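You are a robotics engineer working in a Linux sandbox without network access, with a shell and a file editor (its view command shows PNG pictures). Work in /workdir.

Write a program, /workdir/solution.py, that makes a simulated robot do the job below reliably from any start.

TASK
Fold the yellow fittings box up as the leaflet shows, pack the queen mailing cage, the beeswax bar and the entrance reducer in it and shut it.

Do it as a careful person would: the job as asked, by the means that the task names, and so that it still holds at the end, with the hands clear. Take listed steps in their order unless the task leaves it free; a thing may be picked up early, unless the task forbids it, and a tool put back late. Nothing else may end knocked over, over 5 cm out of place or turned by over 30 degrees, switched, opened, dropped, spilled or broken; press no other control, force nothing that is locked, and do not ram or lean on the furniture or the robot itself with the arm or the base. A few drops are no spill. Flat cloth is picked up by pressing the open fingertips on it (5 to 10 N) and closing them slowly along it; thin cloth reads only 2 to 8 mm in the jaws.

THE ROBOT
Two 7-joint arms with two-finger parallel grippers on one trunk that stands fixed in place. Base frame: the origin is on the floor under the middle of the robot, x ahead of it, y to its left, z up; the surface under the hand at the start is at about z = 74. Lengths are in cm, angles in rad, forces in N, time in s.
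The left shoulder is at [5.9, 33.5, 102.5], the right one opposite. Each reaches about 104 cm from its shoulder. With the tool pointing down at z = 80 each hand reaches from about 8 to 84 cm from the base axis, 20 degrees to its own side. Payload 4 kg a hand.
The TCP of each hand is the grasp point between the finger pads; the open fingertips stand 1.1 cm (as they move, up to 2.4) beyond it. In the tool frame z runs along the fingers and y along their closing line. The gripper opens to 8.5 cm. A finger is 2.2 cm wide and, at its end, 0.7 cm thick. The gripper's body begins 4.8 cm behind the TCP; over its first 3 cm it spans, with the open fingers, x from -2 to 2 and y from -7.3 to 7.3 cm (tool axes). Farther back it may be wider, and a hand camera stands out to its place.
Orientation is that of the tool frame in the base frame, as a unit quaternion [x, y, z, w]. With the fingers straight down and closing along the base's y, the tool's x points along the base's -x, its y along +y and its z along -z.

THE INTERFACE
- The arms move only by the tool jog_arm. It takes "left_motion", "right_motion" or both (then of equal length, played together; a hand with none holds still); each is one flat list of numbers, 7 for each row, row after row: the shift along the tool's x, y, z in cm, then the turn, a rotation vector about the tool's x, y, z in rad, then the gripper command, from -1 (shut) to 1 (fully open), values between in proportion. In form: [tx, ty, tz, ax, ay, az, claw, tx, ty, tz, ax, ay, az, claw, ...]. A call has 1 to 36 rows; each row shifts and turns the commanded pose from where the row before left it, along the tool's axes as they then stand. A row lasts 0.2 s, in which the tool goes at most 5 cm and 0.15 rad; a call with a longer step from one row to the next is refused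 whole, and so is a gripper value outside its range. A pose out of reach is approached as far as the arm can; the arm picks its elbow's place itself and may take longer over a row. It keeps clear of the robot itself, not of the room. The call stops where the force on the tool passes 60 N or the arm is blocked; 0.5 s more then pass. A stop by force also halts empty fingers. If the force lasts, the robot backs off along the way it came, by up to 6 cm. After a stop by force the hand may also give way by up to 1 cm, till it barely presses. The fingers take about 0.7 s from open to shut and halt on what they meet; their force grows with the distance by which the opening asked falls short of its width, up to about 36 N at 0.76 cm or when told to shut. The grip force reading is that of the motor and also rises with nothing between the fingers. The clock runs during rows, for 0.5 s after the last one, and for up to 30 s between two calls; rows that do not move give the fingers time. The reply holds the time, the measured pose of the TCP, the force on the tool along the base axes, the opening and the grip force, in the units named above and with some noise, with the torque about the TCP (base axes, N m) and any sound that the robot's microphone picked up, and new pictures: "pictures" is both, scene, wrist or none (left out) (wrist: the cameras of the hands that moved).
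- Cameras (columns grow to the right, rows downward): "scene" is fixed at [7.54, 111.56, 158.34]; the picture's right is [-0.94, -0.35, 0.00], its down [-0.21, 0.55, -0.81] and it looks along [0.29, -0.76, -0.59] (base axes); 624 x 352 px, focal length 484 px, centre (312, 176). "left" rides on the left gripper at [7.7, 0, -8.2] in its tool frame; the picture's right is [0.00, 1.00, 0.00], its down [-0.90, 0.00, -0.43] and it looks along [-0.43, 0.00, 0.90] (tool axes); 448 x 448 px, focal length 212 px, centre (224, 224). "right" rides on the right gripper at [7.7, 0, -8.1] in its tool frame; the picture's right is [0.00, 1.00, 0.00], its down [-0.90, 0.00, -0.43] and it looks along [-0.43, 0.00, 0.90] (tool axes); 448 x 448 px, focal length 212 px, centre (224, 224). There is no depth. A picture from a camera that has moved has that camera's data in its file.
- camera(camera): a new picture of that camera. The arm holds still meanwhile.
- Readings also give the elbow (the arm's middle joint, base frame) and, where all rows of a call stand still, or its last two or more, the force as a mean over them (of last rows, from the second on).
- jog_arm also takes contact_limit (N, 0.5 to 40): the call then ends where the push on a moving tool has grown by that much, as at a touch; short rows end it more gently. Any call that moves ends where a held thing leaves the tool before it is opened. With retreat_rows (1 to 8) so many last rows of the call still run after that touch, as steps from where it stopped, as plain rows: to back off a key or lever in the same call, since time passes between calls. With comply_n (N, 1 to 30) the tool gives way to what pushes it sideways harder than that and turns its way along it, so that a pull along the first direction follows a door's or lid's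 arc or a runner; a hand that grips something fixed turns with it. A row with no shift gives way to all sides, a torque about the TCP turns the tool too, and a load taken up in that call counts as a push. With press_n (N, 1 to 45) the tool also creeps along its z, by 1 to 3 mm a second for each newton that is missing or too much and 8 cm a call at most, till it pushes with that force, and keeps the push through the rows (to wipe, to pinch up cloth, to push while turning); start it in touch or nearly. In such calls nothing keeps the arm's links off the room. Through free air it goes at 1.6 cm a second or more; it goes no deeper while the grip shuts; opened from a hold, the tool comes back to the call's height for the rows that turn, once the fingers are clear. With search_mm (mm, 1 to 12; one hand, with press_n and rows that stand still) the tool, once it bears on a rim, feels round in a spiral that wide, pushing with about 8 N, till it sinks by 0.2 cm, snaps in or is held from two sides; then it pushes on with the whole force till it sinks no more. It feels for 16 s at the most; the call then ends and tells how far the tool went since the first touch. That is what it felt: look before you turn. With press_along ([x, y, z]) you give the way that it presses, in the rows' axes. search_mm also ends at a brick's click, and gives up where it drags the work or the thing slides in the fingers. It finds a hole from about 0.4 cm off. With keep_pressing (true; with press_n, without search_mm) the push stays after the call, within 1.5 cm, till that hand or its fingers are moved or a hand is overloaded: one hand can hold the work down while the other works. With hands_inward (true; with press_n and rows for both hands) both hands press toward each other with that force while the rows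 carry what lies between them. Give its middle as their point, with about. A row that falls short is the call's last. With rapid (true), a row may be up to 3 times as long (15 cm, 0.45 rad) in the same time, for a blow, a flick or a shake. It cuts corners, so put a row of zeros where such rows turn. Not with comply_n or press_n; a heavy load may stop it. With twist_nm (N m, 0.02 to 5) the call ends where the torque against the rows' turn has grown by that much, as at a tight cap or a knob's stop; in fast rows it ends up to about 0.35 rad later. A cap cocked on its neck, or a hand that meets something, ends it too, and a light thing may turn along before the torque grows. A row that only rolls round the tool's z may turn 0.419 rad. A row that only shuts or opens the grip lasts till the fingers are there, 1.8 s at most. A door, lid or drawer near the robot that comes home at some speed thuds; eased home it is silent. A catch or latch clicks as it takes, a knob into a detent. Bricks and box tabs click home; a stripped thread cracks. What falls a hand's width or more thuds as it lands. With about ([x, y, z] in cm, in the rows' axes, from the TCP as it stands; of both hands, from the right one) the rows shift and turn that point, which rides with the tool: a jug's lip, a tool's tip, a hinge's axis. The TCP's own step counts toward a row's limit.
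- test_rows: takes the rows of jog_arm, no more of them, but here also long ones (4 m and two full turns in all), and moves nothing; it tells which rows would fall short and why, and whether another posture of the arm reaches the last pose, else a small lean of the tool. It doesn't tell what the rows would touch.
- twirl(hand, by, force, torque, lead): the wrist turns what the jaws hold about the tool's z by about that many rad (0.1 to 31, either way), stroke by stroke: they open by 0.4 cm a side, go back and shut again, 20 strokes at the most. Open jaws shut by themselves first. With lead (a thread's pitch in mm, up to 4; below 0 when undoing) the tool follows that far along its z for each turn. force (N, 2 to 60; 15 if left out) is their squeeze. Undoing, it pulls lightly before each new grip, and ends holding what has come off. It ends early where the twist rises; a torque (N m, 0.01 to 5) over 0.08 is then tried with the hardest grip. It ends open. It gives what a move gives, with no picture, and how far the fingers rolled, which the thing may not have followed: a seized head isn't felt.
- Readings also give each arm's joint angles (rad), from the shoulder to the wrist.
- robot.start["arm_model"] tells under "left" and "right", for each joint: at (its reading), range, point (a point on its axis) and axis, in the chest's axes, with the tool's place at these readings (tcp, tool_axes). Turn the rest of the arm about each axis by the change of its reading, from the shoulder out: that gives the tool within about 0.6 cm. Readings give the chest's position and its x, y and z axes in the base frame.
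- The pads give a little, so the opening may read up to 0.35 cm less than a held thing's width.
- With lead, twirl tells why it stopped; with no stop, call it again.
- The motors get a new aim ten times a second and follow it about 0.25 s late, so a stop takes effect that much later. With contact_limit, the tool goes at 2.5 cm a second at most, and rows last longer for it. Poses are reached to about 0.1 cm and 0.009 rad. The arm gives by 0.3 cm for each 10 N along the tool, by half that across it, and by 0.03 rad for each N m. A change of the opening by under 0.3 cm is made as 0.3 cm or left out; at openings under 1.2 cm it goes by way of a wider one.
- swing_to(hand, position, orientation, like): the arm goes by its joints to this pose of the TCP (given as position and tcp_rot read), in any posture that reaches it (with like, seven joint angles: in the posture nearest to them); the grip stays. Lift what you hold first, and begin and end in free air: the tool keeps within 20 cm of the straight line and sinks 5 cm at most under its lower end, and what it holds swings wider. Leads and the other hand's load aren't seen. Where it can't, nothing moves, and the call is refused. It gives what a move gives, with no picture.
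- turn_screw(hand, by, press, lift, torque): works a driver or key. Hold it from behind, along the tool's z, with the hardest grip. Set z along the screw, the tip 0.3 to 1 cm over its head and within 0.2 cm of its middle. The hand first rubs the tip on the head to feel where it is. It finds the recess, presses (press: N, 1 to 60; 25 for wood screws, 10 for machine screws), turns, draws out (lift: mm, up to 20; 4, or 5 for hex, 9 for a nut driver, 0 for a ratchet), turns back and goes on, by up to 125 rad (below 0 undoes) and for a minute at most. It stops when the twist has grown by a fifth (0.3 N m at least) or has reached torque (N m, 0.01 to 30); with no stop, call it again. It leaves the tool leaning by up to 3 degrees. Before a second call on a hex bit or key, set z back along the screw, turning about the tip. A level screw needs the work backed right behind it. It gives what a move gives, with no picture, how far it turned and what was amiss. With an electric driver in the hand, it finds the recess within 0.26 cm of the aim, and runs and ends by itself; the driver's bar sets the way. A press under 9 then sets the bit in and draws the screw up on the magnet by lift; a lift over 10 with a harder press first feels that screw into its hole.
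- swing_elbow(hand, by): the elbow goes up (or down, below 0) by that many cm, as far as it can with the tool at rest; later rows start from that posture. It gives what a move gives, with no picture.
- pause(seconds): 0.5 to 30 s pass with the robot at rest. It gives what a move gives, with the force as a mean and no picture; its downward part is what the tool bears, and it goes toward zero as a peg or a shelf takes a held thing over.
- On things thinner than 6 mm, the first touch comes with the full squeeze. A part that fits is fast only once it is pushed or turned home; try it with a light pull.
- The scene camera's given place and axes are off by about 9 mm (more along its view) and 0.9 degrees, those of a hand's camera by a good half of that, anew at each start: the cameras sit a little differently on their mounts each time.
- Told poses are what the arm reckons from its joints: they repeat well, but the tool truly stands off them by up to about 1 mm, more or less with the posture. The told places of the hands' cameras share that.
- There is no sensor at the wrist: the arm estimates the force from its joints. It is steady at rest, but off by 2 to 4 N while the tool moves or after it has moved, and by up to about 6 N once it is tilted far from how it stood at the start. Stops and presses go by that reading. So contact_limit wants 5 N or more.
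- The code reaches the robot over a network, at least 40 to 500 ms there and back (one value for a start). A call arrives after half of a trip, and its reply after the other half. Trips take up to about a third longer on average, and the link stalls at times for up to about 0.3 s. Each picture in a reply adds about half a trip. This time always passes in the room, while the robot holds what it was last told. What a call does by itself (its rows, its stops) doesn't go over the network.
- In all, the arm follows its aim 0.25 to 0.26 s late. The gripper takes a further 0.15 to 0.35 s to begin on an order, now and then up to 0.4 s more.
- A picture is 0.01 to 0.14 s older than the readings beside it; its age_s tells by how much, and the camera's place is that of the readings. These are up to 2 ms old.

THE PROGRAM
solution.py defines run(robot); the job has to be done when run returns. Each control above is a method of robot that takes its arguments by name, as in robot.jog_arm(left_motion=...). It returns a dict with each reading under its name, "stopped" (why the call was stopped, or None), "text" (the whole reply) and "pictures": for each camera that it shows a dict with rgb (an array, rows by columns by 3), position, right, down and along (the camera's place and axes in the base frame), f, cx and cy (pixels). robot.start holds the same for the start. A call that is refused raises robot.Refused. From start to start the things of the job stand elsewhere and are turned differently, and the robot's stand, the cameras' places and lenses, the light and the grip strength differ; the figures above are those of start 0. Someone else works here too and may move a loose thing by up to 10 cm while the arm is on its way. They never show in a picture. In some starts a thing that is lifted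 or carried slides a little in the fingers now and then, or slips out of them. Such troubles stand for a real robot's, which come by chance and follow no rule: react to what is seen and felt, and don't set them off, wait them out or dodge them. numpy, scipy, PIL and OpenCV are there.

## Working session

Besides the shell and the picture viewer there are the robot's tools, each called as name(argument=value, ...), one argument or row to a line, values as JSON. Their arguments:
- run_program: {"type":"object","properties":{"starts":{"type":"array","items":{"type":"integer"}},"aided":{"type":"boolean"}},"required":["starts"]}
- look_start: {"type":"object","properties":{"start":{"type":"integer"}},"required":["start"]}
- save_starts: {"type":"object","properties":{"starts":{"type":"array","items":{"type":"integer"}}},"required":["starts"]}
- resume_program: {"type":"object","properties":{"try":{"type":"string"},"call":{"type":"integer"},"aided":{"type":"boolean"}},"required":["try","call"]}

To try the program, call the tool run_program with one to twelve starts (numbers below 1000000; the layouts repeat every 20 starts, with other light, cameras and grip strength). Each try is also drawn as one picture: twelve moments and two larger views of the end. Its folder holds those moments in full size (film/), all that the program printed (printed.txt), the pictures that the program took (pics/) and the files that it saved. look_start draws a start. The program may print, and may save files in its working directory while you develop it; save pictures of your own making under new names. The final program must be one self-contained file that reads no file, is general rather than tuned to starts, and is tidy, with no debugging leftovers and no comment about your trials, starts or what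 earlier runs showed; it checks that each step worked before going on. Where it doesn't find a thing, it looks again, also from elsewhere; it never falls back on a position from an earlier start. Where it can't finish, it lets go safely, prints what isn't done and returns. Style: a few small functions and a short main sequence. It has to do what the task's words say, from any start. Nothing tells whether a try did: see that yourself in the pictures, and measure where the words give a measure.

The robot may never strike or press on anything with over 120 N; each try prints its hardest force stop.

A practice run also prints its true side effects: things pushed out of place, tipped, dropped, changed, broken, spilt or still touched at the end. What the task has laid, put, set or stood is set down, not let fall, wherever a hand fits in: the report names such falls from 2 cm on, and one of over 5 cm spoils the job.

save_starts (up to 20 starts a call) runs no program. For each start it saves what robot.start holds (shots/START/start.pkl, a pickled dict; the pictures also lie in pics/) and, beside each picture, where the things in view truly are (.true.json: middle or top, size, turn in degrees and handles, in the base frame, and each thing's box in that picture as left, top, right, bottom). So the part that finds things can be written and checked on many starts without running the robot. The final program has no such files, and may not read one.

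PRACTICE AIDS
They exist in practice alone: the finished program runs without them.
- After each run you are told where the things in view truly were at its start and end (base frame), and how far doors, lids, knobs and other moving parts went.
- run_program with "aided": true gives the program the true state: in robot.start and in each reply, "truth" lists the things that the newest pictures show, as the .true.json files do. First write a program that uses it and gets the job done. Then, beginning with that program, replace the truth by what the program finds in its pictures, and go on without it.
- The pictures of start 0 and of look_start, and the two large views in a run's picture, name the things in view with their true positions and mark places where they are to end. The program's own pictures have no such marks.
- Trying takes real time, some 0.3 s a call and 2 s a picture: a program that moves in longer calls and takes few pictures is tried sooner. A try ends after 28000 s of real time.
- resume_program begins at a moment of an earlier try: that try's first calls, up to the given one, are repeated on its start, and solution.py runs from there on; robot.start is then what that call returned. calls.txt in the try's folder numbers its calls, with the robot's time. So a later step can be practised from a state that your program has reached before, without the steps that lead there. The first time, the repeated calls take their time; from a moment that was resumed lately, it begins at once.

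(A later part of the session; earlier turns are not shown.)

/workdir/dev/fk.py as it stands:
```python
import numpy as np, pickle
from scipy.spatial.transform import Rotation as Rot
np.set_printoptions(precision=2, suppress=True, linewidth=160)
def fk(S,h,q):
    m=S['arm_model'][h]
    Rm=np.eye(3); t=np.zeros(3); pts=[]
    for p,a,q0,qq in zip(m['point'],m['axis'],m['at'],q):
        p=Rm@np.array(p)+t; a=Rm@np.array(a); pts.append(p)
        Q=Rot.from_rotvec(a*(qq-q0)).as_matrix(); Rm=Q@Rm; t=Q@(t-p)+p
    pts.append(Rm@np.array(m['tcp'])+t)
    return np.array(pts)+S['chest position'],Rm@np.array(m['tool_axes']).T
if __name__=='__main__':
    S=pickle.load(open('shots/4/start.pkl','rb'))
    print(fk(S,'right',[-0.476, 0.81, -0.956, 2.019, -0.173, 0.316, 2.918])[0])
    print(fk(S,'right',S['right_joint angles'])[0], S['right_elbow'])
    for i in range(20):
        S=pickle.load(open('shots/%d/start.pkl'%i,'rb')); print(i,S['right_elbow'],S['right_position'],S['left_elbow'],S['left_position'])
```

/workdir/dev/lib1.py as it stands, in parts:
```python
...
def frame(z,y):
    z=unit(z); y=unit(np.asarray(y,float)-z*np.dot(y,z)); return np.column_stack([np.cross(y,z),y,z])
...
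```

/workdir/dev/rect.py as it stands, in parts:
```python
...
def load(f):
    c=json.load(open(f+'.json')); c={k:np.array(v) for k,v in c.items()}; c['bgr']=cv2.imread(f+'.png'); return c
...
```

View /workdir/pics/m.png

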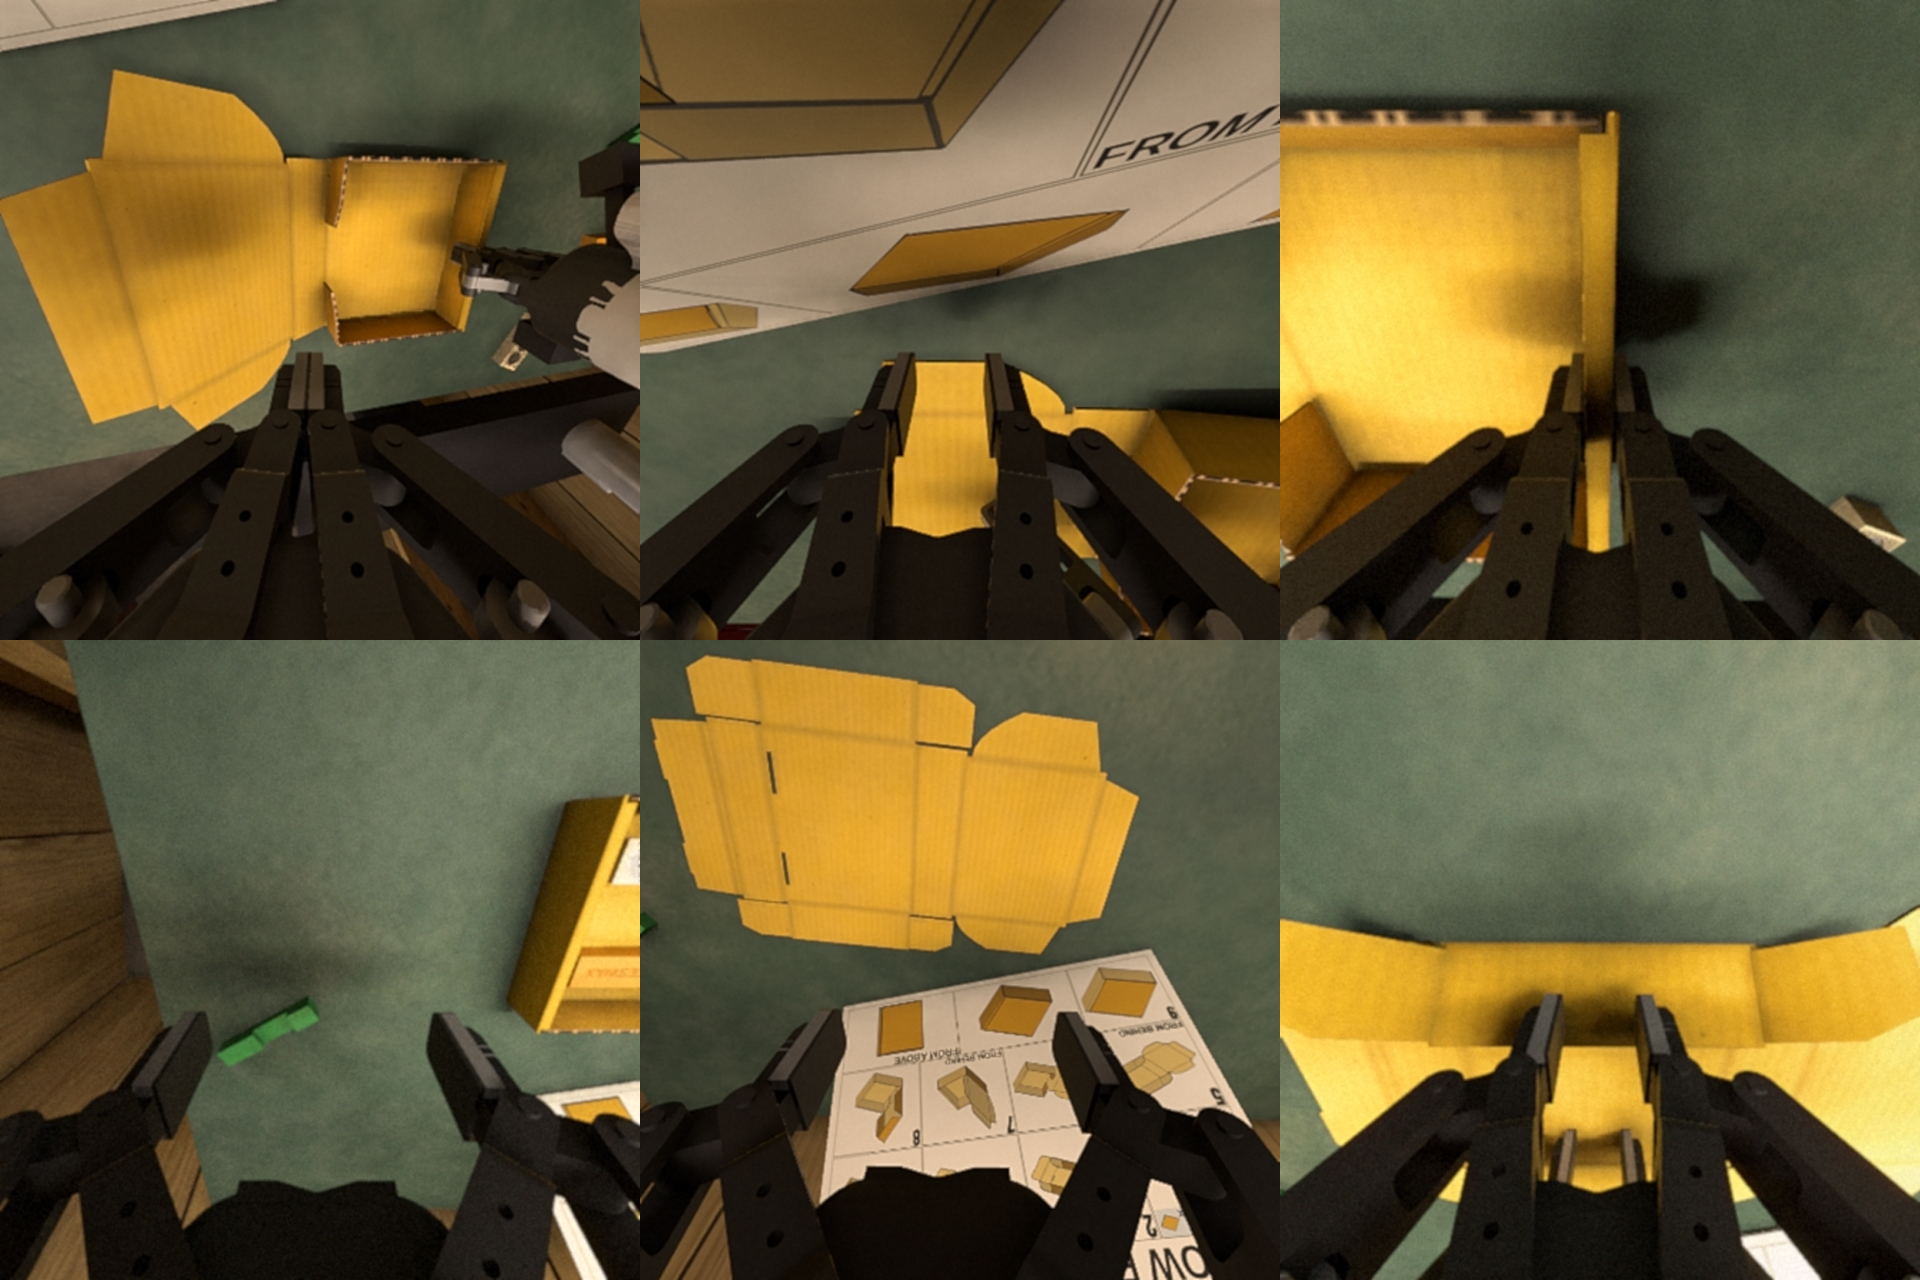

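```bash
cd /workdir; python3 dev/fk.py | tail -20; python3 - <<'E'
import pickle,numpy as np
np.set_printoptions(precision=2, suppress=True, linewidth=160)
S=pickle.load(open('shots/4/start.pkl','rb'))
for h in('left','right'):
    m=S['arm_model'][h]; print(h,{k:np.array(v).tolist() for k,v in m.items() if k in('range','at','point','tcp')})
E
```

```text
0 [27.3, -36.02, 138.61] [51.61, -16.96, 101.54] [28.9, 37.9, 137.4] [51.5, 17.31, 98.87]
1 [27.09, -42.9, 137.49] [49.5, -22.5, 97.98] [26.92, 36.5, 138.9] [51.23, 18.08, 100.89]
2 [28.4, -36.8, 137.89] [51.4, -17.8, 97.21] [23.8, 24.7, 139.71] [51.68, 35.56, 98.85]
3 [23.59, -52.21, 135.5] [45.54, -29.7, 102.74] [22.09, 31.2, 141.3] [44.81, 10.44, 103.86]
4 [27.31, -42.3, 137.6] [49.88, -21.58, 99.41] [28.31, 47.0, 135.42] [53.28, 28.05, 101.54]
5 [24.59, -42.61, 139.0] [48.71, -24.08, 100.04] [25.01, 36.09, 139.9] [50.64, 19.62, 101.43]
6 [28.08, -34.79, 138.2] [52.08, -15.34, 101.08] [24.42, 40.4, 139.57] [49.22, 23.23, 100.02]
7 [29.1, -33.8, 137.61] [52.54, -13.76, 100.38] [24.01, 43.82, 138.91] [48.32, 24.86, 101.77]
8 [28.1, -47.5, 135.2] [54.34, -31.25, 98.32] [21.5, 31.52, 141.59] [44.6, 11.09, 104.33]
9 [28.79, -35.99, 137.71] [51.81, -16.51, 97.76] [24.51, 52.19, 135.12] [51.31, 36.02, 100.76]
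10 [32.39, -19.48, 132.3] [58.37, -36.85, 97.28] [19.71, 30.3, 142.2] [44.52, 11.48, 106.85]
11 [26.8, -41.69, 138.01] [49.82, -21.48, 100.21] [15.79, 34.61, 143.4] [42.19, 18.26, 107.48]
12 [21.68, -31.29, 141.5] [44.79, -10.52, 105.47] [21.9, 29.41, 141.31] [49.97, 37.9, 98.96]
13 [24.1, -43.81, 138.9] [48.65, -24.2, 106.51] [24.59, 36.8, 140.01] [50.12, 21.02, 99.54]
14 [26.9, -35.2, 138.91] [51.64, -16.89, 101.6] [24.62, 23.48, 139.0] [52.98, 33.51, 98.95]
15 [17.9, -42.9, 141.61] [45.84, -29.21, 106.12] [24.41, 38.09, 140.02] [50.22, 20.73, 104.43]
16 [27.99, -34.7, 138.28] [52.16, -15.24, 101.65] [22.6, 47.0, 138.5] [49.28, 30.4, 108.09]
17 [25.02, -47.09, 137.3] [47.67, -26.15, 100.4] [29.21, 33.9, 137.6] [52.61, 13.56, 101.83]
18 [26.11, -39.49, 138.91] [50.17, -20.91, 99.8] [20.5, 41.6, 141.11] [47.69, 25.97, 108.13]
19 [25.0, -40.99, 139.18] [49.76, -21.82, 105.23] [27.6, 32.92, 138.6] [52.42, 14.36, 101.71]
left {'at': [-0.52552, 0.68766, -1.17862, 1.39487, 0.63024, 1.46503, 2.51153], 'range': [[-3.05433, 3.05433], [-2.19911, 2.19911], [-3.05433, 3.05433], [0.03491, 2.53073], [-3.05433, 3.05433], [-2.04204, 2.04204], [-3.05433, 3.05433]], 'point': [[6.0, 33.0, -12.84], [5.73, 33.46, 0.0], [16.96, 40.72, 16.26], [28.24, 46.98, 32.89], [44.73, 34.34, 31.1], [53.24, 28.12, 30.0], [53.25, 28.08, 13.26]], 'tcp': [53.27, 28.06, -0.95]}
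right {'at': [-0.37263, 0.5976, -1.04353, 1.51879, 0.52447, 1.32767, 2.41798], 'range': [[-3.05433, 3.05433], [-2.19911, 2.19911], [-3.05433, 3.05433], [0.03491, 2.53073], [-3.05433, 3.05433], [-2.04204, 2.04204], [-3.05433, 3.05433]], 'point': [[6.0, -33.0, -12.84], [5.8, -33.5, 0.0], [16.6, -38.4, 17.39], [27.32, -42.25, 35.09], [42.19, -28.4, 30.41], [49.89, -21.59, 27.87], [49.89, -21.56, 11.12]], 'tcp': [49.9, -21.55, -3.08]}
```

```bash
cd /workdir; df -h . | tail -1; python3 - <<'E'
import pickle,numpy as np
for i in range(20):
    S=pickle.load(open('shots/%d/start.pkl'%i,'rb')); print(i,S['left_tcp_rot'],S['right_tcp_rot'],S['left_joint angles'][6],S['right_joint angles'][6],[ (k,v['rgb'].shape[:2],round(v['f'],1),v['cx']) for k,v in S['pictures'].items()], S['chest position'])
print(S['pictures']['left'].keys())
E
grep -h STOP runs/*/log.txt | cut -c1-260 | sort | uniq -c | sort -rn | head -12; grep -h TEXT runs/*/log.txt | head -3; sed -n 1,3p runs/041_start4/calls.txt | cut -c1-300; grep -h "as was asked" runs/041_start4/*.txt | head -2 | cut -c1-400
```

```text
/dev/vda        252G  1.9G   80G   3% /
0 [0.001, 1.0, 0.0, 0.0] [0.0, 1.0, 0.0, 0.0] 2.424 2.498 [('scene', (352, 624), 483.6, 312.0), ('right', (448, 448), 212.1, 224.0), ('left', (448, 448), 212.1, 224.0)] [-0.01, -0.0, 102.47]
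1 [0.002, 1.0, 0.002, 0.0] [0.001, 1.0, 0.0, 0.001] 2.515 2.421 [('scene', (352, 624), 464.1, 312.0), ('right', (448, 448), 212.1, 224.0), ('left', (448, 448), 212.1, 224.0)] [0.02, -0.01, 102.46]
2 [0.001, 1.0, 0.001, 0.001] [0.002, 1.0, -0.001, 0.0] -2.747 2.466 [('scene', (352, 624), 401.5, 312.0), ('right', (448, 448), 212.1, 224.0), ('left', (448, 448), 212.1, 224.0)] [0.01, -0.01, 102.48]
3 [-0.001, 1.0, 0.0, 0.0] [0.001, 1.0, 0.0, 0.0] 2.421 2.36 [('scene', (352, 624), 451.1, 312.0), ('right', (448, 448), 212.1, 224.0), ('left', (448, 448), 212.1, 224.0)] [-0.01, -0.0, 102.47]
4 [0.0, 1.0, -0.001, 0.001] [0.001, 1.0, 0.0, 0.0] 2.512 2.417 [('scene', (352, 624), 479.2, 312.0), ('right', (448, 448), 212.1, 224.0), ('left', (448, 448), 212.1, 224.0)] [0.0, -0.01, 102.49]
5 [0.0, 1.0, 0.0, 0.0] [0.0, 1.0, -0.002, 0.001] 2.594 2.501 [('scene', (352, 624), 404.8, 312.0), ('right', (448, 448), 212.1, 224.0), ('left', (448, 448), 212.1, 224.0)] [0.0, 0.01, 102.49]
6 [-0.001, 1.0, -0.001, 0.0] [0.0, 1.0, 0.002, 0.0] 2.557 2.485 [('scene', (352, 624), 377.5, 312.0), ('right', (448, 448), 212.1, 224.0), ('left', (448, 448), 212.1, 224.0)] [-0.01, -0.01, 102.47]
7 [0.001, 1.0, 0.0, 0.0] [0.0, 1.0, 0.001, 0.0] 2.499 2.457 [('scene', (352, 624), 483.6, 312.0), ('right', (448, 448), 212.1, 224.0), ('left', (448, 448), 212.1, 224.0)] [0.0, 0.01, 102.48]
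8 [0.002, 1.0, 0.0, 0.0] [-0.001, 1.0, 0.0, 0.0] 2.443 2.606 [('scene', (352, 624), 427.7, 312.0), ('right', (448, 448), 212.1, 224.0), ('left', (448, 448), 212.1, 224.0)] [-0.0, 0.01, 102.47]
9 [0.001, 1.0, 0.0, 0.0] [0.001, 1.0, 0.0, 0.001] 2.618 2.457 [('scene', (352, 624), 438.5, 312.0), ('right', (448, 448), 212.1, 224.0), ('left', (448, 448), 212.1, 224.0)] [-0.01, -0.0, 102.48]
10 [0.001, 1.0, 0.0, 0.0] [0.0, 1.0, 0.001, 0.001] 2.517 -2.536 [('scene', (352, 624), 483.6, 312.0), ('right', (448, 448), 212.1, 224.0), ('left', (448, 448), 212.1, 224.0)] [0.0, -0.01, 102.47]
11 [0.002, 1.0, 0.0, 0.0] [0.0, 1.0, 0.0, 0.0] 2.613 2.442 [('scene', (352, 624), 390.8, 312.0), ('right', (448, 448), 212.1, 224.0), ('left', (448, 448), 212.1, 224.0)] [-0.01, 0.0, 102.47]
12 [0.0, 1.0, 0.0, 0.0] [0.0, 1.0, 0.001, 0.001] -2.824 2.429 [('scene', (352, 624), 308.2, 312.0), ('right', (448, 448), 212.1, 224.0), ('left', (448, 448), 212.1, 224.0)] [-0.0, 0.02, 102.48]
13 [0.0, 1.0, 0.0, 0.0] [0.001, 1.0, 0.0, 0.001] 2.609 2.484 [('scene', (352, 624), 363.3, 312.0), ('right', (448, 448), 212.1, 224.0), ('left', (448, 448), 212.1, 224.0)] [0.01, 0.0, 102.47]
14 [0.002, 1.0, 0.002, 0.0] [0.0, 1.0, 0.0, 0.0] -2.782 2.524 [('scene', (352, 624), 483.6, 312.0), ('right', (448, 448), 212.1, 224.0), ('left', (448, 448), 212.1, 224.0)] [-0.01, 0.01, 102.47]
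15 [0.0, 1.0, 0.0, 0.0] [0.0, 1.0, 0.0, 0.0] 2.571 2.707 [('scene', (352, 624), 378.5, 312.0), ('right', (448, 448), 212.1, 224.0), ('left', (448, 448), 212.1, 224.0)] [-0.01, 0.0, 102.46]
16 [0.0, 1.0, 0.0, 0.001] [-0.001, 1.0, 0.002, 0.0] 2.602 2.489 [('scene', (352, 624), 476.1, 312.0), ('right', (448, 448), 212.1, 224.0), ('left', (448, 448), 212.1, 224.0)] [-0.02, -0.02, 102.48]
17 [0.0, 1.0, 0.0, 0.0] [0.001, 1.0, 0.0, 0.001] 2.447 2.412 [('scene', (352, 624), 483.6, 312.0), ('right', (448, 448), 212.1, 224.0), ('left', (448, 448), 212.1, 224.0)] [-0.0, -0.01, 102.47]
18 [0.001, 1.0, 0.001, 0.0] [0.001, 1.0, 0.0, 0.0] 2.641 2.501 [('scene', (352, 624), 468.7, 312.0), ('right', (448, 448), 212.1, 224.0), ('left', (448, 448), 212.1, 224.0)] [0.0, 0.01, 102.49]
19 [0.0, 1.0, 0.0, 0.002] [0.001, 1.0, 0.001, 0.0] 2.52 2.503 [('scene', (352, 624), 394.8, 312.0), ('right', (448, 448), 212.1, 224.0), ('left', (448, 448), 212.1, 224.0)] [0.02, 0.01, 102.47]
dict_keys(['position', 'right', 'down', 'along', 'f', 'cx', 'cy', 'age_s', 'rgb'])
      1    STOP stopped in row 6 (left hand): the force on the tool passed its limit at 66 N (the readings are from after the stop); the commanded pose is now the measured one
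      1    STOP stopped in row 4 (left hand): the force on the tool passed its limit at 66 N (the readings are from after the stop); the commanded pose is now the measured one
      1    STOP stopped in row 20 (left hand): the force on the tool passed its limit at 60 N (the readings are from after the stop); the commanded pose is now the measured one
      1    STOP stopped in row 14 (right hand): the arm was blocked (upper arm on something outside); the commanded pose is now the measured one
      1    STOP stopped in row 1 (right hand): the force on the tool passed its limit at 68 N (the readings are from after the stop); the commanded pose is now the measured one
   TEXT ['heard: click, click']
1 6.2 s jog_arm
2 8.1 s jog_arm
3 10.3 s jog_arm
```

```bash
cd /workdir; python3 - <<'E'
import pickle,numpy as np
for i in (0,2,9,10,12,14,15,8):
    S=pickle.load(open('shots/%d/start.pkl'%i,'rb')); print(i,S['left_joint angles'],S['right_joint angles'])
E
cat runs/016_start4/log.txt | grep -B3 -A2 STOP | cut -c1-200
```

```text
0 [-0.178, 0.602, -0.867, 1.435, 0.463, 1.316, 2.424] [-0.105, 0.548, -0.749, 1.37, 0.372, 1.367, 2.498]
2 [0.475, 0.475, 0.813, 1.564, -0.356, 1.257, -2.747] [-0.136, 0.581, -0.759, 1.477, 0.412, 1.25, 2.466]
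9 [-0.766, 0.7, -1.279, 1.485, 0.67, 1.452, 2.618] [-0.099, 0.588, -0.747, 1.44, 0.407, 1.271, 2.457]
10 [0.237, 0.344, -0.391, 1.395, 0.129, 1.429, 2.517] [0.503, 0.768, 1.148, 1.346, -0.695, 1.452, -2.536]
12 [0.262, 0.389, 0.538, 1.604, -0.209, 1.204, -2.824] [0.148, 0.393, -0.564, 1.405, 0.209, 1.403, 2.429]
14 [0.508, 0.508, 0.82, 1.517, -0.375, 1.283, -2.782] [-0.073, 0.532, -0.689, 1.367, 0.337, 1.36, 2.524]
15 [-0.232, 0.482, -0.806, 1.388, 0.346, 1.417, 2.571] [-0.637, 0.387, -1.052, 1.532, 0.339, 1.419, 2.707]
8 [0.138, 0.387, -0.557, 1.447, 0.204, 1.365, 2.443] [-0.55, 0.693, -1.066, 1.433, 0.607, 1.368, 2.606]
4 lift r tip [  0.07 -13.63   8.17] err [ 0.07 -0.15 -0.02] 0.005 F [ 1.6 -5.5  1.7] w 3.0 
        box [-0.   0.   0.1] -6.0 0 nS=68 fS=71 nFE=93 fFE=92 nBE=-11 fBE=-7 FW=12 WT=10
  sync [48.31 15.2  74.  ] -5.4 6
   STOP stopped in row 14 (right hand): the arm was blocked (upper arm on something outside); the commanded pose is now the measured one
  TRAVEL off right [-0.    0.35 11.28] 0.09433663077576426 [-0.476, 0.81, -0.956, 2.019, -0.173, 0.316, 2.918]
8 under r tip [ -0.   -16.1    1.02] err [ 0.01 -0.3   0.01] 0.008 F [ 1.5 -1.2  0. ] w 0.0 
```

```bash
mkdir -p /workdir/dev/src; cd /workdir/dev/src; cat > a_head.py <<'E'
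"""Fold the yellow fittings box as its leaflet shows, pack the three things and shut it.

Lengths are in cm and angles in degrees. The box frame stands on the table under the middle of
the box's floor: u runs across the box, away from the robot, and v along it, toward the lid.
A hand's pose is the vector (x, y, z of the TCP, yaw, lean toward x, lean toward y, opening);
at yaw 0 its camera is on the robot's side, and the lean is the way that its wrist is tipped.
"""
import cv2
import numpy as np
from scipy.spatial.transform import Rotation

TABLE = 74.0
NEAR, FAR = -1, 1
FRONT, BACK = -1, 1


class Trouble(Exception):
    """A step did not go as it should."""


def sin(angle):
    return np.sin(np.radians(angle))


def cos(angle):
    return np.cos(np.radians(angle))


def turn(x=0.0, y=0.0, z=0.0):
    return Rotation.from_rotvec([x, y, z], degrees=True).as_matrix()


E
cat > d_arm.py <<'E'
# ---------------------------------------------------------------- the arms

DOWN = np.diag([-1.0, 1.0, -1.0])
WRIST = 33.3


def attitude(yaw, lean_x, lean_y):
    return turn(-lean_y, lean_x) @ turn(z=yaw) @ DOWN


def finger_length(opening):
    """How far the fingertips stand beyond the TCP."""
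    return np.interp(opening, [2.1, 4.24, 6.44, 7.5, 8.52], [2.39, 2.23, 1.76, 1.45, 1.07])


def in_steps(start, way, step, twist=8.0):
    """The poses of the rows that lead from start through the poses of a way."""
    rows = []
    for goal in way:
        change = goal - start
        angle = abs(change[3]) + np.hypot(*change[4:6])
        count = int(max(np.linalg.norm(change[:3]) / step, angle / twist)) + 1
        rows += [np.append((start + change * k / count)[:6], goal[6]) for k in range(1, count + 1)]
        start = goal
    return rows


def as_motion(start, rows):
    """Poses as the flat list of steps that jog_arm takes."""
    motion = []
    for row in rows:
        axes = attitude(*start[3:6])
        motion += [*axes.T @ (row - start)[:3],
                   *Rotation.from_matrix(axes.T @ attitude(*row[3:6])).as_rotvec(),
                   np.clip(row[6] / 4.26 - 1, -1, 1)]
        start = row
    return [float(value) for value in motion]


class Arm:
    def __init__(self, robot, side, box):
        self.robot, self.side, self.box = robot, side, box
        self.sign = 1 if side == "left" else -1
        self.shoulder = np.add(robot.start["arm_model"][side]["point"][1], robot.start["chest position"])
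        self.reading, self.carrying, self.clicked = robot.start, False, False
        roll = np.degrees(self.read("joint angles")[6])
        self.aim = np.array([0, 0, 0, self.sign * (160 - roll), 0, 0, self.read("grip_width")])
        self.aim = self.measured()

    def read(self, name):
        return np.array(self.reading[f"{self.side}_{name}"])

    def measured(self):
        """The pose that the hand has, with the opening last asked for."""
        axes = Rotation.from_quat(self.read("tcp_rot")).as_matrix()
        lean = -np.degrees(axes[:2, 2]) / np.sinc(np.arccos(min(1, -axes[2, 2])) / np.pi)
        rest = attitude(self.aim[3], *lean).T @ axes
        yaw = self.aim[3] - np.degrees(np.arctan2(rest[1, 0], rest[0, 0]))
        return np.array([*self.read("position"), yaw, *lean, self.aim[6]])

    def height(self):
        """The fingertips' height over the table."""
        pose = self.measured()
        return pose[2] + attitude(*pose[3:6])[2, 2] * finger_length(self.read("grip_width")) - TABLE

    def over(self, tip, yaw, lean=(0, 0), opening=0.0, off=(0, 0)):
        """The pose that brings the point off of the fingertips to tip, given in the base frame.

        The hand leans a little more or less where its wrist would be too near to the
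        shoulder or too far from it.
        """
        tip, lean = np.add(tip, [0, 0, TABLE]), np.array(lean, float)
        for _ in range(3):
            arm = tip - WRIST * attitude(0, *lean)[:, 2] - self.shoulder
            span = np.linalg.norm(arm)
            excess = span - np.clip(span, 25.5, 71.5)
            lean -= np.degrees(excess / WRIST) * arm[:2] / np.linalg.norm(arm[:2])
        tcp = tip - attitude(yaw, *lean) @ [*off, finger_length(opening)]
        return np.array([*tcp, yaw, *lean, opening])

    def at(self, tip, yaw, lean=(0, 0), opening=0.0, off=(0, 0)):
        """As over, but in the box frame."""
        x, y, heading = self.box.place
        axes = turn(z=heading)
        return self.over(axes @ tip + [x, y, 0], yaw + heading, axes[:2, :2] @ lean, opening, off)

    def move(self, way, step=4.0, twist=8.0, **options):
        """Go through the poses of a way. Tells whether a touch that was asked for ended it."""
        rows = in_steps(self.aim, way, step, twist)
        while rows:
            motion = {self.side + "_motion": as_motion(self.aim, rows[:36])}
            self.reading = self.robot.jog_arm(**motion, **options)
            self.clicked |= "click" in self.reading["text"]
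            why = self.reading["stopped"] or ""
            done = int(re.search(r"row (\d+)|$", why)[1] or 36)
            self.aim, rows = rows[:done][-1], rows[done:]
            if "as was asked" in why:
                self.aim = np.append(self.measured()[:3], self.aim[3:])
                return True
            if why or "press_n" in options:
                goal, self.aim = self.aim, self.measured()
            if "held thing left" in why and not self.carrying:
                rows = in_steps(self.aim, [goal] + rows, step, twist)
            elif why:
                raise Trouble(why)
        return False

    def shifted(self, shift=(0, 0, 0), opening=None):
        return np.array([*self.aim[:3] + shift, *self.aim[3:6], self.aim[6] if opening is None else opening])

    def grip(self, opening):
        self.move([self.shifted(opening=opening)] * 5)
        return self.read("grip_width")

    def touch(self, goal):
        return self.move([goal], step=0.25, contact_limit=5)

    def press(self, force):
        """Press straight down, and keep pressing till the hand moves again."""
        down = [float(value) for value in -attitude(*self.aim[3:6])[2]]
        self.move([self.aim] * 8, press_n=force, keep_pressing=True, press_along=down)

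    def rise(self, height):
        """Lift the fingertips straight up to at least that height, easing off a press first."""
        if self.height() < height - 0.5:
            self.aim = self.measured()
            up = height - self.height()
            self.move([self.shifted((0, 0, min(up, z))) for z in (0.4, 0.8, 1.5, up)])

    def travel(self, goal, height=11.0):
        """Go up to a clear height, across, and down to goal."""
        self.rise(height)
        above = goal.copy()
        above[2] = max(goal[2], TABLE + height + finger_length(goal[6]))
        self.move([above, goal])
        for _ in range(2):
            error = self.measured() - goal
            if np.linalg.norm(error[:3]) < 0.3 and np.linalg.norm(error[3:6]) < 1.5:
                self.aim[:3] += error[:3] / 2
                return
            self.aim = self.measured()
            self.move([goal])
        raise Trouble(f"the {self.side} hand does not get to its place")


E
sed -i 's/^import cv2$/import re\n\nimport cv2/' a_head.py
cat > f_steps.py <<'E'
# ---------------------------------------------------------------- folding

def hover(job, arm, pose_at, height=11.0):
    """Bring a hand over its place on the box, and follow the box if that has moved."""
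    for _ in range(3):
        goal = pose_at(height)
        arm.travel(goal, height)
        job.look()
        if np.linalg.norm((pose_at(height) - goal)[:3]) < 1.0:
            return
    raise Trouble("the box keeps moving")


def stand_aside(arm):
    arm.travel(arm.at((0, 8 + 30 * arm.sign, 18), 90 * arm.sign, (0, 20 * arm.sign)), 18)


def pin(job, arm, u, v, yaw, lean=0.0, opening=3.0):
    """Hold the card down on the table with the fingertips."""
    off = (-1.1 * np.sign(round(attitude(yaw, 0, lean)[2, 0], 1)), 0)

    def pose_at(z):
        return arm.at((u, v, z), yaw, (0, lean), opening, off)

    hover(job, arm, pose_at)
    arm.move([pose_at(1.5)])
    if not arm.touch(pose_at(-0.5)):
        raise Trouble("the hand found nothing to hold down")
    arm.press(30)


def across(arm, hinge, out, yaw):
    """Poses in the plane across a hinge: the fingers' inner side r out from it and z up."""
    off = (-1.1 * np.sign(attitude(yaw, 0, 0)[:2, 0] @ out), 0)
    return lambda r, z: arm.at((*np.add(hinge, np.multiply(out, r)), z), yaw, opening=3, off=off)


def pry_up(job, arm, at, width, top=70):
    """Raise a panel that lies flat: push the fingertips on its cut edge and lift that."""
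    hover(job, arm, lambda z: at(width + 1, z))
    arm.move([at(width + 1, 0.8)])
    arm.touch(at(width + 1, -0.3))
    floor = np.clip(arm.height(), 0.03, 0.12)
    radius = width - 1.3
    arm.move([at(width + 0.8, floor), at(radius, floor)], step=0.4)
    arc = [(radius + angle / 175, angle) for angle in range(10, top + 1, 10)]
    arm.move([at(r * cos(angle), floor + r * sin(angle)) for r, angle in arc], step=0.8)
    clear = width + 0.8
    arm.move([at(clear * cos(top), clear * sin(top)), at(width + 1.5, clear * sin(top))], step=1)


def sweep(at, width, first, last):
    """The way on which the fingers lead a raised panel from one angle to another."""
    radius = width - 0.75
    return [at(width * cos(angle) + 0.15, min(radius - 0.2, width * sin(angle) - 1.3)) if angle <= 90
            else at(radius * cos(angle) + 0.15 * sin(angle), 0.15 + radius * sin(angle) - 0.15 * cos(angle))
            for angle in np.linspace(first, last, int(abs(last - first) / 7) + 2)]


def get_under(job, arm, at, width, panel):
    """Put the fingertips beside a panel's edge, with that raised enough to go under it."""
    for _ in range(3):
        if job.box.angles[panel] > 18:
            hover(job, arm, lambda z: at(width + 1.5, z))
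            return arm.move([at(width + 1.5, 0.75)])
        pry_up(job, arm, at, width)
        arm.rise(11)
        job.look(panel)
    raise Trouble(f"the {panel} does not lift")


def fold_side(job, side):
    """Fold a side well past upright, so that it springs back to upright."""
    folder, holder = (job.right, job.left) if side == NEAR else (job.left, job.right)
    panel = NAMES[side] + " side"
    at = across(folder, (8.65 * side, 0), (side, 0), 0 if side == NEAR else 180)
    folder.travel(at(9, 14))
    pin(job, holder, -5.5 * side, 0, 180 if side == NEAR else 0)
    get_under(job, folder, at, 4.8, panel)
    folder.move(sweep(at, 4.8, 25, 150))
    r, z = -3.9, 1.6
    for _ in range(12):
        folder.move([at(r, z)], step=0.3)
        if folder.height() < 1.85:
            break
        deeper = np.clip(folder.height() - 1.8, 0.15, 0.4)
        r, z = r - 0.4 * deeper, z - deeper
    folder.move(sweep(at, 4.8, 150, 75) + [at(3, 3.9), at(3, 11)])
    holder.rise(11)
    job.box.expect({panel: 85, NAMES[side] + " front ear": -34, NAMES[side] + " back ear": -34})
    job.look(panel)
    return job.box.angles[panel] > 78


def fold_ear(job, arm, side, end, yaw):
    """Swing an ear in with the shut fingers, far enough that it stays square."""
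    panel = f"{NAMES[side]} {'front' if end == FRONT else 'back'} ear"
    half_u, half_v = (1.1, 0.8) if yaw % 180 == 0 else (0.8, 1.1)

    def behind(angle, z=1.3):
        gap = 0.15 + half_u * abs(cos(angle)) + half_v * abs(sin(angle))
        inward, along = 4 * sin(angle) - gap * cos(angle), 4 * cos(angle) + gap * sin(angle)
        lean = (10 * side * cos(angle), 10 * end * sin(angle))
        return arm.at((side * (8.65 - inward), end * (7.32 + along), z), yaw, lean)

    hover(job, arm, lambda z: behind(-62, z))
    angles = [*np.linspace(-62, 163, 24), *np.linspace(150, 65, 7)]
    arm.move([behind(angle) for angle in angles] + [behind(65, 11)])
    job.box.expect({panel: 85})
    job.look(panel)
    return job.box.angles[panel] > 60


def fold_front_ears(job):
    stand_aside(job.right)
    pin(job, job.left, 0, 6, 90, lean=25)
    return all(any(fold_ear(job, job.right, side, FRONT, 0) for _ in range(2)) for side in (NEAR, FAR))


def on_inner_wall(front_wall, wall_top, inner_wall, out):
    """(v, z) of a point on the inner wall's outer face, at these angles of the three hinges."""
    a, b, c = np.cumsum([front_wall, wall_top, inner_wall])
    return np.array([-7.65 - 4.81 * cos(a) - 0.67 * cos(b) - out * cos(c) - 0.15 * sin(c),
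                     0.15 + 4.81 * sin(a) + 0.67 * sin(b) + out * sin(c) - 0.15 * cos(c)])


def roll_front(job):
    """Raise the front wall and roll the inner wall down over the ears, between the jaws."""
    arm = job.right

    def finger(point, lean, opening, thickness=0.0):
        return arm.at((4.5, *point), -180, (0, -lean), opening, (0, -opening / 2 - thickness))

    at = across(arm, (0, -7.65), (0, -1), -90)
    for _ in range(3):
        pry_up(job, arm, at, 10.0, top=60)
        job.box.expect({"front wall": 13, "wall top": 10})
        hover(job, arm, lambda z: finger((-19.5, z), 40, 0, 0.7))
        job.look("front wall", "wall top")
        if on_inner_wall(job.box.angles["front wall"], job.box.angles["wall top"], 0, 4.5)[1] > 1.9:
            break
    else:
        raise Trouble("the front wall does not lift")
    arm.move([finger((-19.5, 3), 40, 0, 0.7)])
    arm.move([finger((v, 1.4), 40, 0, 0.7) for v in (-19.5, -15.3)], step=1, contact_limit=15)
    points = [on_inner_wall(11 + 77 * f, 12 + 10 * f, 1 + 5 * f, 3.2) for f in np.linspace(0, 1, 10)]
    arm.move([finger(point, 40, np.interp(point[1], [5, 8], [0, 5.35]), 0.7) for point in points], step=1)
    arm.move([finger(on_inner_wall(90, top, inner, 3.3), 40, 5.35, thickness)
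              for top, inner, thickness in ((35, 10, 0.5), (48, 16, 0.25), (60, 24, 0))], step=0.4)
    way = []
    for top, inner in ((65, 35), (65, 53), (66, 69), (68, 82), (70, 92), (75, 97), (80, 100)):
        point = on_inner_wall(90, top, inner, 3.3)
        jaws = point - [-7.8, min(2.4, point[1])]
        way.append(finger(point, np.degrees(np.arctan2(jaws[1], jaws[0])), np.hypot(*jaws)))
    arm.move(way, step=0.3, twist=3)


def seat_tabs(job):
    """With the walls pinched together, press on the wall top till the tabs click into the slots."""
    left, right = job.left, job.right

    def pose_at(z):
        return left.at((-6, -7.0, z), 0, (-14, 12), off=(1.1, 0))

    left.clicked = right.clicked = False
    left.travel(pose_at(6.6), 10)
    left.touch(pose_at(4.5))
    for _ in range(3):
        right.grip(0.3)
        left.press(35)
        right.grip(1.5)
        if left.clicked or right.clicked:
            break
    left.rise(11)
    right.grip(3.5)
    job.box.expect({"front wall": 89, "wall top": 88, "inner wall": 92, "near side": 89, "far side": 89,
                    "near front ear": 90, "far front ear": 90})
    return left.clicked or right.clicked


def clamp_pose(arm, z=2.2, opening=0.0, tilt=0.0):
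    """The jaws on either side of the front wall, with the tray tilted about its front edge."""
    tip = turn(x=tilt) @ [0, 0.48, z] - [0, 7.8, 0]
    return arm.at(tip, -180, (0, -tilt), opening)


def clamp_front(job):
    arm = job.right
    hover(job, arm, lambda z: clamp_pose(arm, z, 3.5))
    if arm.move([clamp_pose(arm, 6, 3.5), clamp_pose(arm, 2.2, 3.5)], step=1, contact_limit=10):
        raise Trouble("the fingers came down on the front wall")
    if not 0.6 < arm.grip(0) < 1.4:
        raise Trouble("the front wall is not between the fingers")


def unclamp(job):
    job.right.grip(3.5)
    job.right.rise(11)


def fold_back_ears(job):
    job.right.rise(11)
    job.left.travel(job.left.at((0, 14, 14), 270))
    clamp_front(job)
    return all(any(fold_ear(job, job.left, side, BACK, 270) for _ in range(2)) for side in (NEAR, FAR))


def on_lid(back_wall, lid, out):
    """(v, z) of a point on the lid's outer face, at these angles of the two hinges."""
    slope = back_wall + lid
    return np.array([7.65 + 4.81 * cos(back_wall) + out * cos(slope) + 0.15 * sin(slope),
                     0.15 + 4.81 * sin(back_wall) + out * sin(slope) - 0.15 * cos(slope)])


def under_lid(arm, point, u=0.0):
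    return arm.at((u, *point), 180, (0, 50), off=(0, 0.7))


def raise_back(job, length):
    """Raise the back wall with the lid, which reaches that far from its hinge.

    The right hand, clamped on the front wall, tips the tray so that the left gets under the lid.
    """
    left, right = job.left, job.right
    out = length - 1.7
    left.travel(under_lid(left, (16 + length, 1.6)))
    right.move([clamp_pose(right, tilt=10)], twist=3)
    if left.move([under_lid(left, (12.46 + out, 1.6))], step=1, contact_limit=10):
        raise Trouble("the hand does not get under the lid")
    right.move([clamp_pose(right)], twist=3)
    angles = [*range(10, 91, 10), 70, 50, 35]
    left.move([under_lid(left, on_lid(angle, 8, np.interp(angle, [40, 80], [out, 10]))) for angle in angles], step=2)
    job.box.expect({"back wall": 36, "lid": 5})
    job.look("back wall")
    return job.box.angles["back wall"] > 22


def lay_lid_back(job):
    """Lay the lid on the table again, where its wings and flap can be creased."""
    arm = job.left
    points = [(31, 22), (14, 20)]
    points += [on_lid(angle, 0, 12) + [-0.8 * sin(angle), 0.3 + 0.8 * cos(angle)] for angle in range(55, 0, -10)]
    arm.move([under_lid(arm, (33, 12))] + [arm.at((0, *point), 180, (0, 15)) for point in points + [(24.4, 0.45)]], step=2)
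    arm.rise(11)
    job.box.expect({"back wall": 7, "lid": 1})
    unclamp(job)


def crease(job, panel, hinge, out, yaw, top):
    """Fold a wing or the flap over to top; it keeps a good half of that."""
    arm = job.left
    at = across(arm, hinge, out, yaw)
    get_under(job, arm, at, 3.9, panel)
    flat = [at(-3.2, 0.3), at(-3.2, -0.1)] if top > 160 else []
    arm.move(sweep(at, 3.9, 25, top) + flat + sweep(at, 3.9, top, 50) + [at(3.5, 3), at(3.5, 11)])
    kept = 0.575 * (top - 12)
    job.box.expect({panel: kept})
    job.look(panel)
    return job.box.angles[panel] > kept - 12


def pin_lid(job, u):
    job.left.travel(job.left.at((0, 34, 12), 270 if u < 0 else 90, opening=3))
    pin(job, job.right, u, 16.5, -90, lean=-30, opening=4.5)
    job.box.pinned = True
    job.look()


def crease_lid(job):
    pin_lid(job, -3)
    done = any(crease(job, "flap", (0, 26.75), (0, 1), 270, 108) for _ in range(2))
    done &= any(crease(job, "far wing", (8.2, 20.3), (1, 0), 180, 170) for _ in range(2))
    job.box.pinned = False
    pin_lid(job, 3)
    done &= any(crease(job, "near wing", (-8.2, 20.3), (-1, 0), 0, 170) for _ in range(2))
    job.left.travel(job.left.at((0, 34, 12), 180))
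    job.right.rise(11)
    job.box.pinned = False
    return done


def stand_lid_up(job):
    clamp_front(job)
    done = raise_back(job, 14.3)
    unclamp(job)
    return done


# ---------------------------------------------------------------- shutting

def astride_lid(arm, lid, opening, tilt):
    """One finger on the lid and the other outside the flap; tilt turns the hand off the lid's plane."""
    return arm.at((3, *on_lid(90, lid, 8)), 180, (0, 90 - lid - tilt), opening, (0, -opening / 2))


def shut_lid(job):
    """Swing the lid over, squeeze the flap in behind the front wall and push the lid home."""
    left, right = job.left, job.right

    def on_wall(z):
        return right.at((-3, -7.4, z), -180, (0, -45), 1.5, (0, -0.75))

    hover(job, right, on_wall)
    right.move([on_wall(6)])
    right.touch(on_wall(4.5))
    right.press(15)
    job.look()
    stations = (45, 8, 12), (60, 8, 11), (75, 8, 10), (90, 10, 8.5), (90, 20, 8.5), (90, 30, 8.5), (90, 40, 8.5)
    left.move([under_lid(left, on_lid(*station), 3) for station in stations], step=2)
    left.move([astride_lid(left, 45, 0, 0)] + [astride_lid(left, 45, min(w, 8.4), -3) for w in range(11)])
    left.move([astride_lid(left, 52, 8.4, 5), astride_lid(left, 58, 8.4, 17)], step=1)
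    left.move([astride_lid(left, 58, 8.4 - 2.2 * f, 17 + 9 * f) for f in (*np.linspace(0, 1, 7), 1, 1)])
    left.move([astride_lid(left, lid, 6.2, 26) for lid in (65, 70, 75, 78)], step=0.3)
    left.move([astride_lid(left, 78, 6.2 + 1.2 * f, 26 - 8 * f) for f in np.linspace(0, 1, 4)]
              + [astride_lid(left, 80, 7.4, 8)])
    right.aim = right.measured()
    right.move([right.shifted(-8 * attitude(*right.aim[3:6])[:, 2])], step=1)
    left.move([astride_lid(left, lid, 7.4, tilt) for lid, tilt in ((86, -2), (91, -8), (94, -11))], step=0.5)
    left.rise(14)
    job.box.expect({"back wall": 88, "lid": 90, "flap": 90, "near wing": 90, "far wing": 90})
    job.look("lid")
    return job.box.angles["lid"] > 84


E
```

```text
(no output)
```

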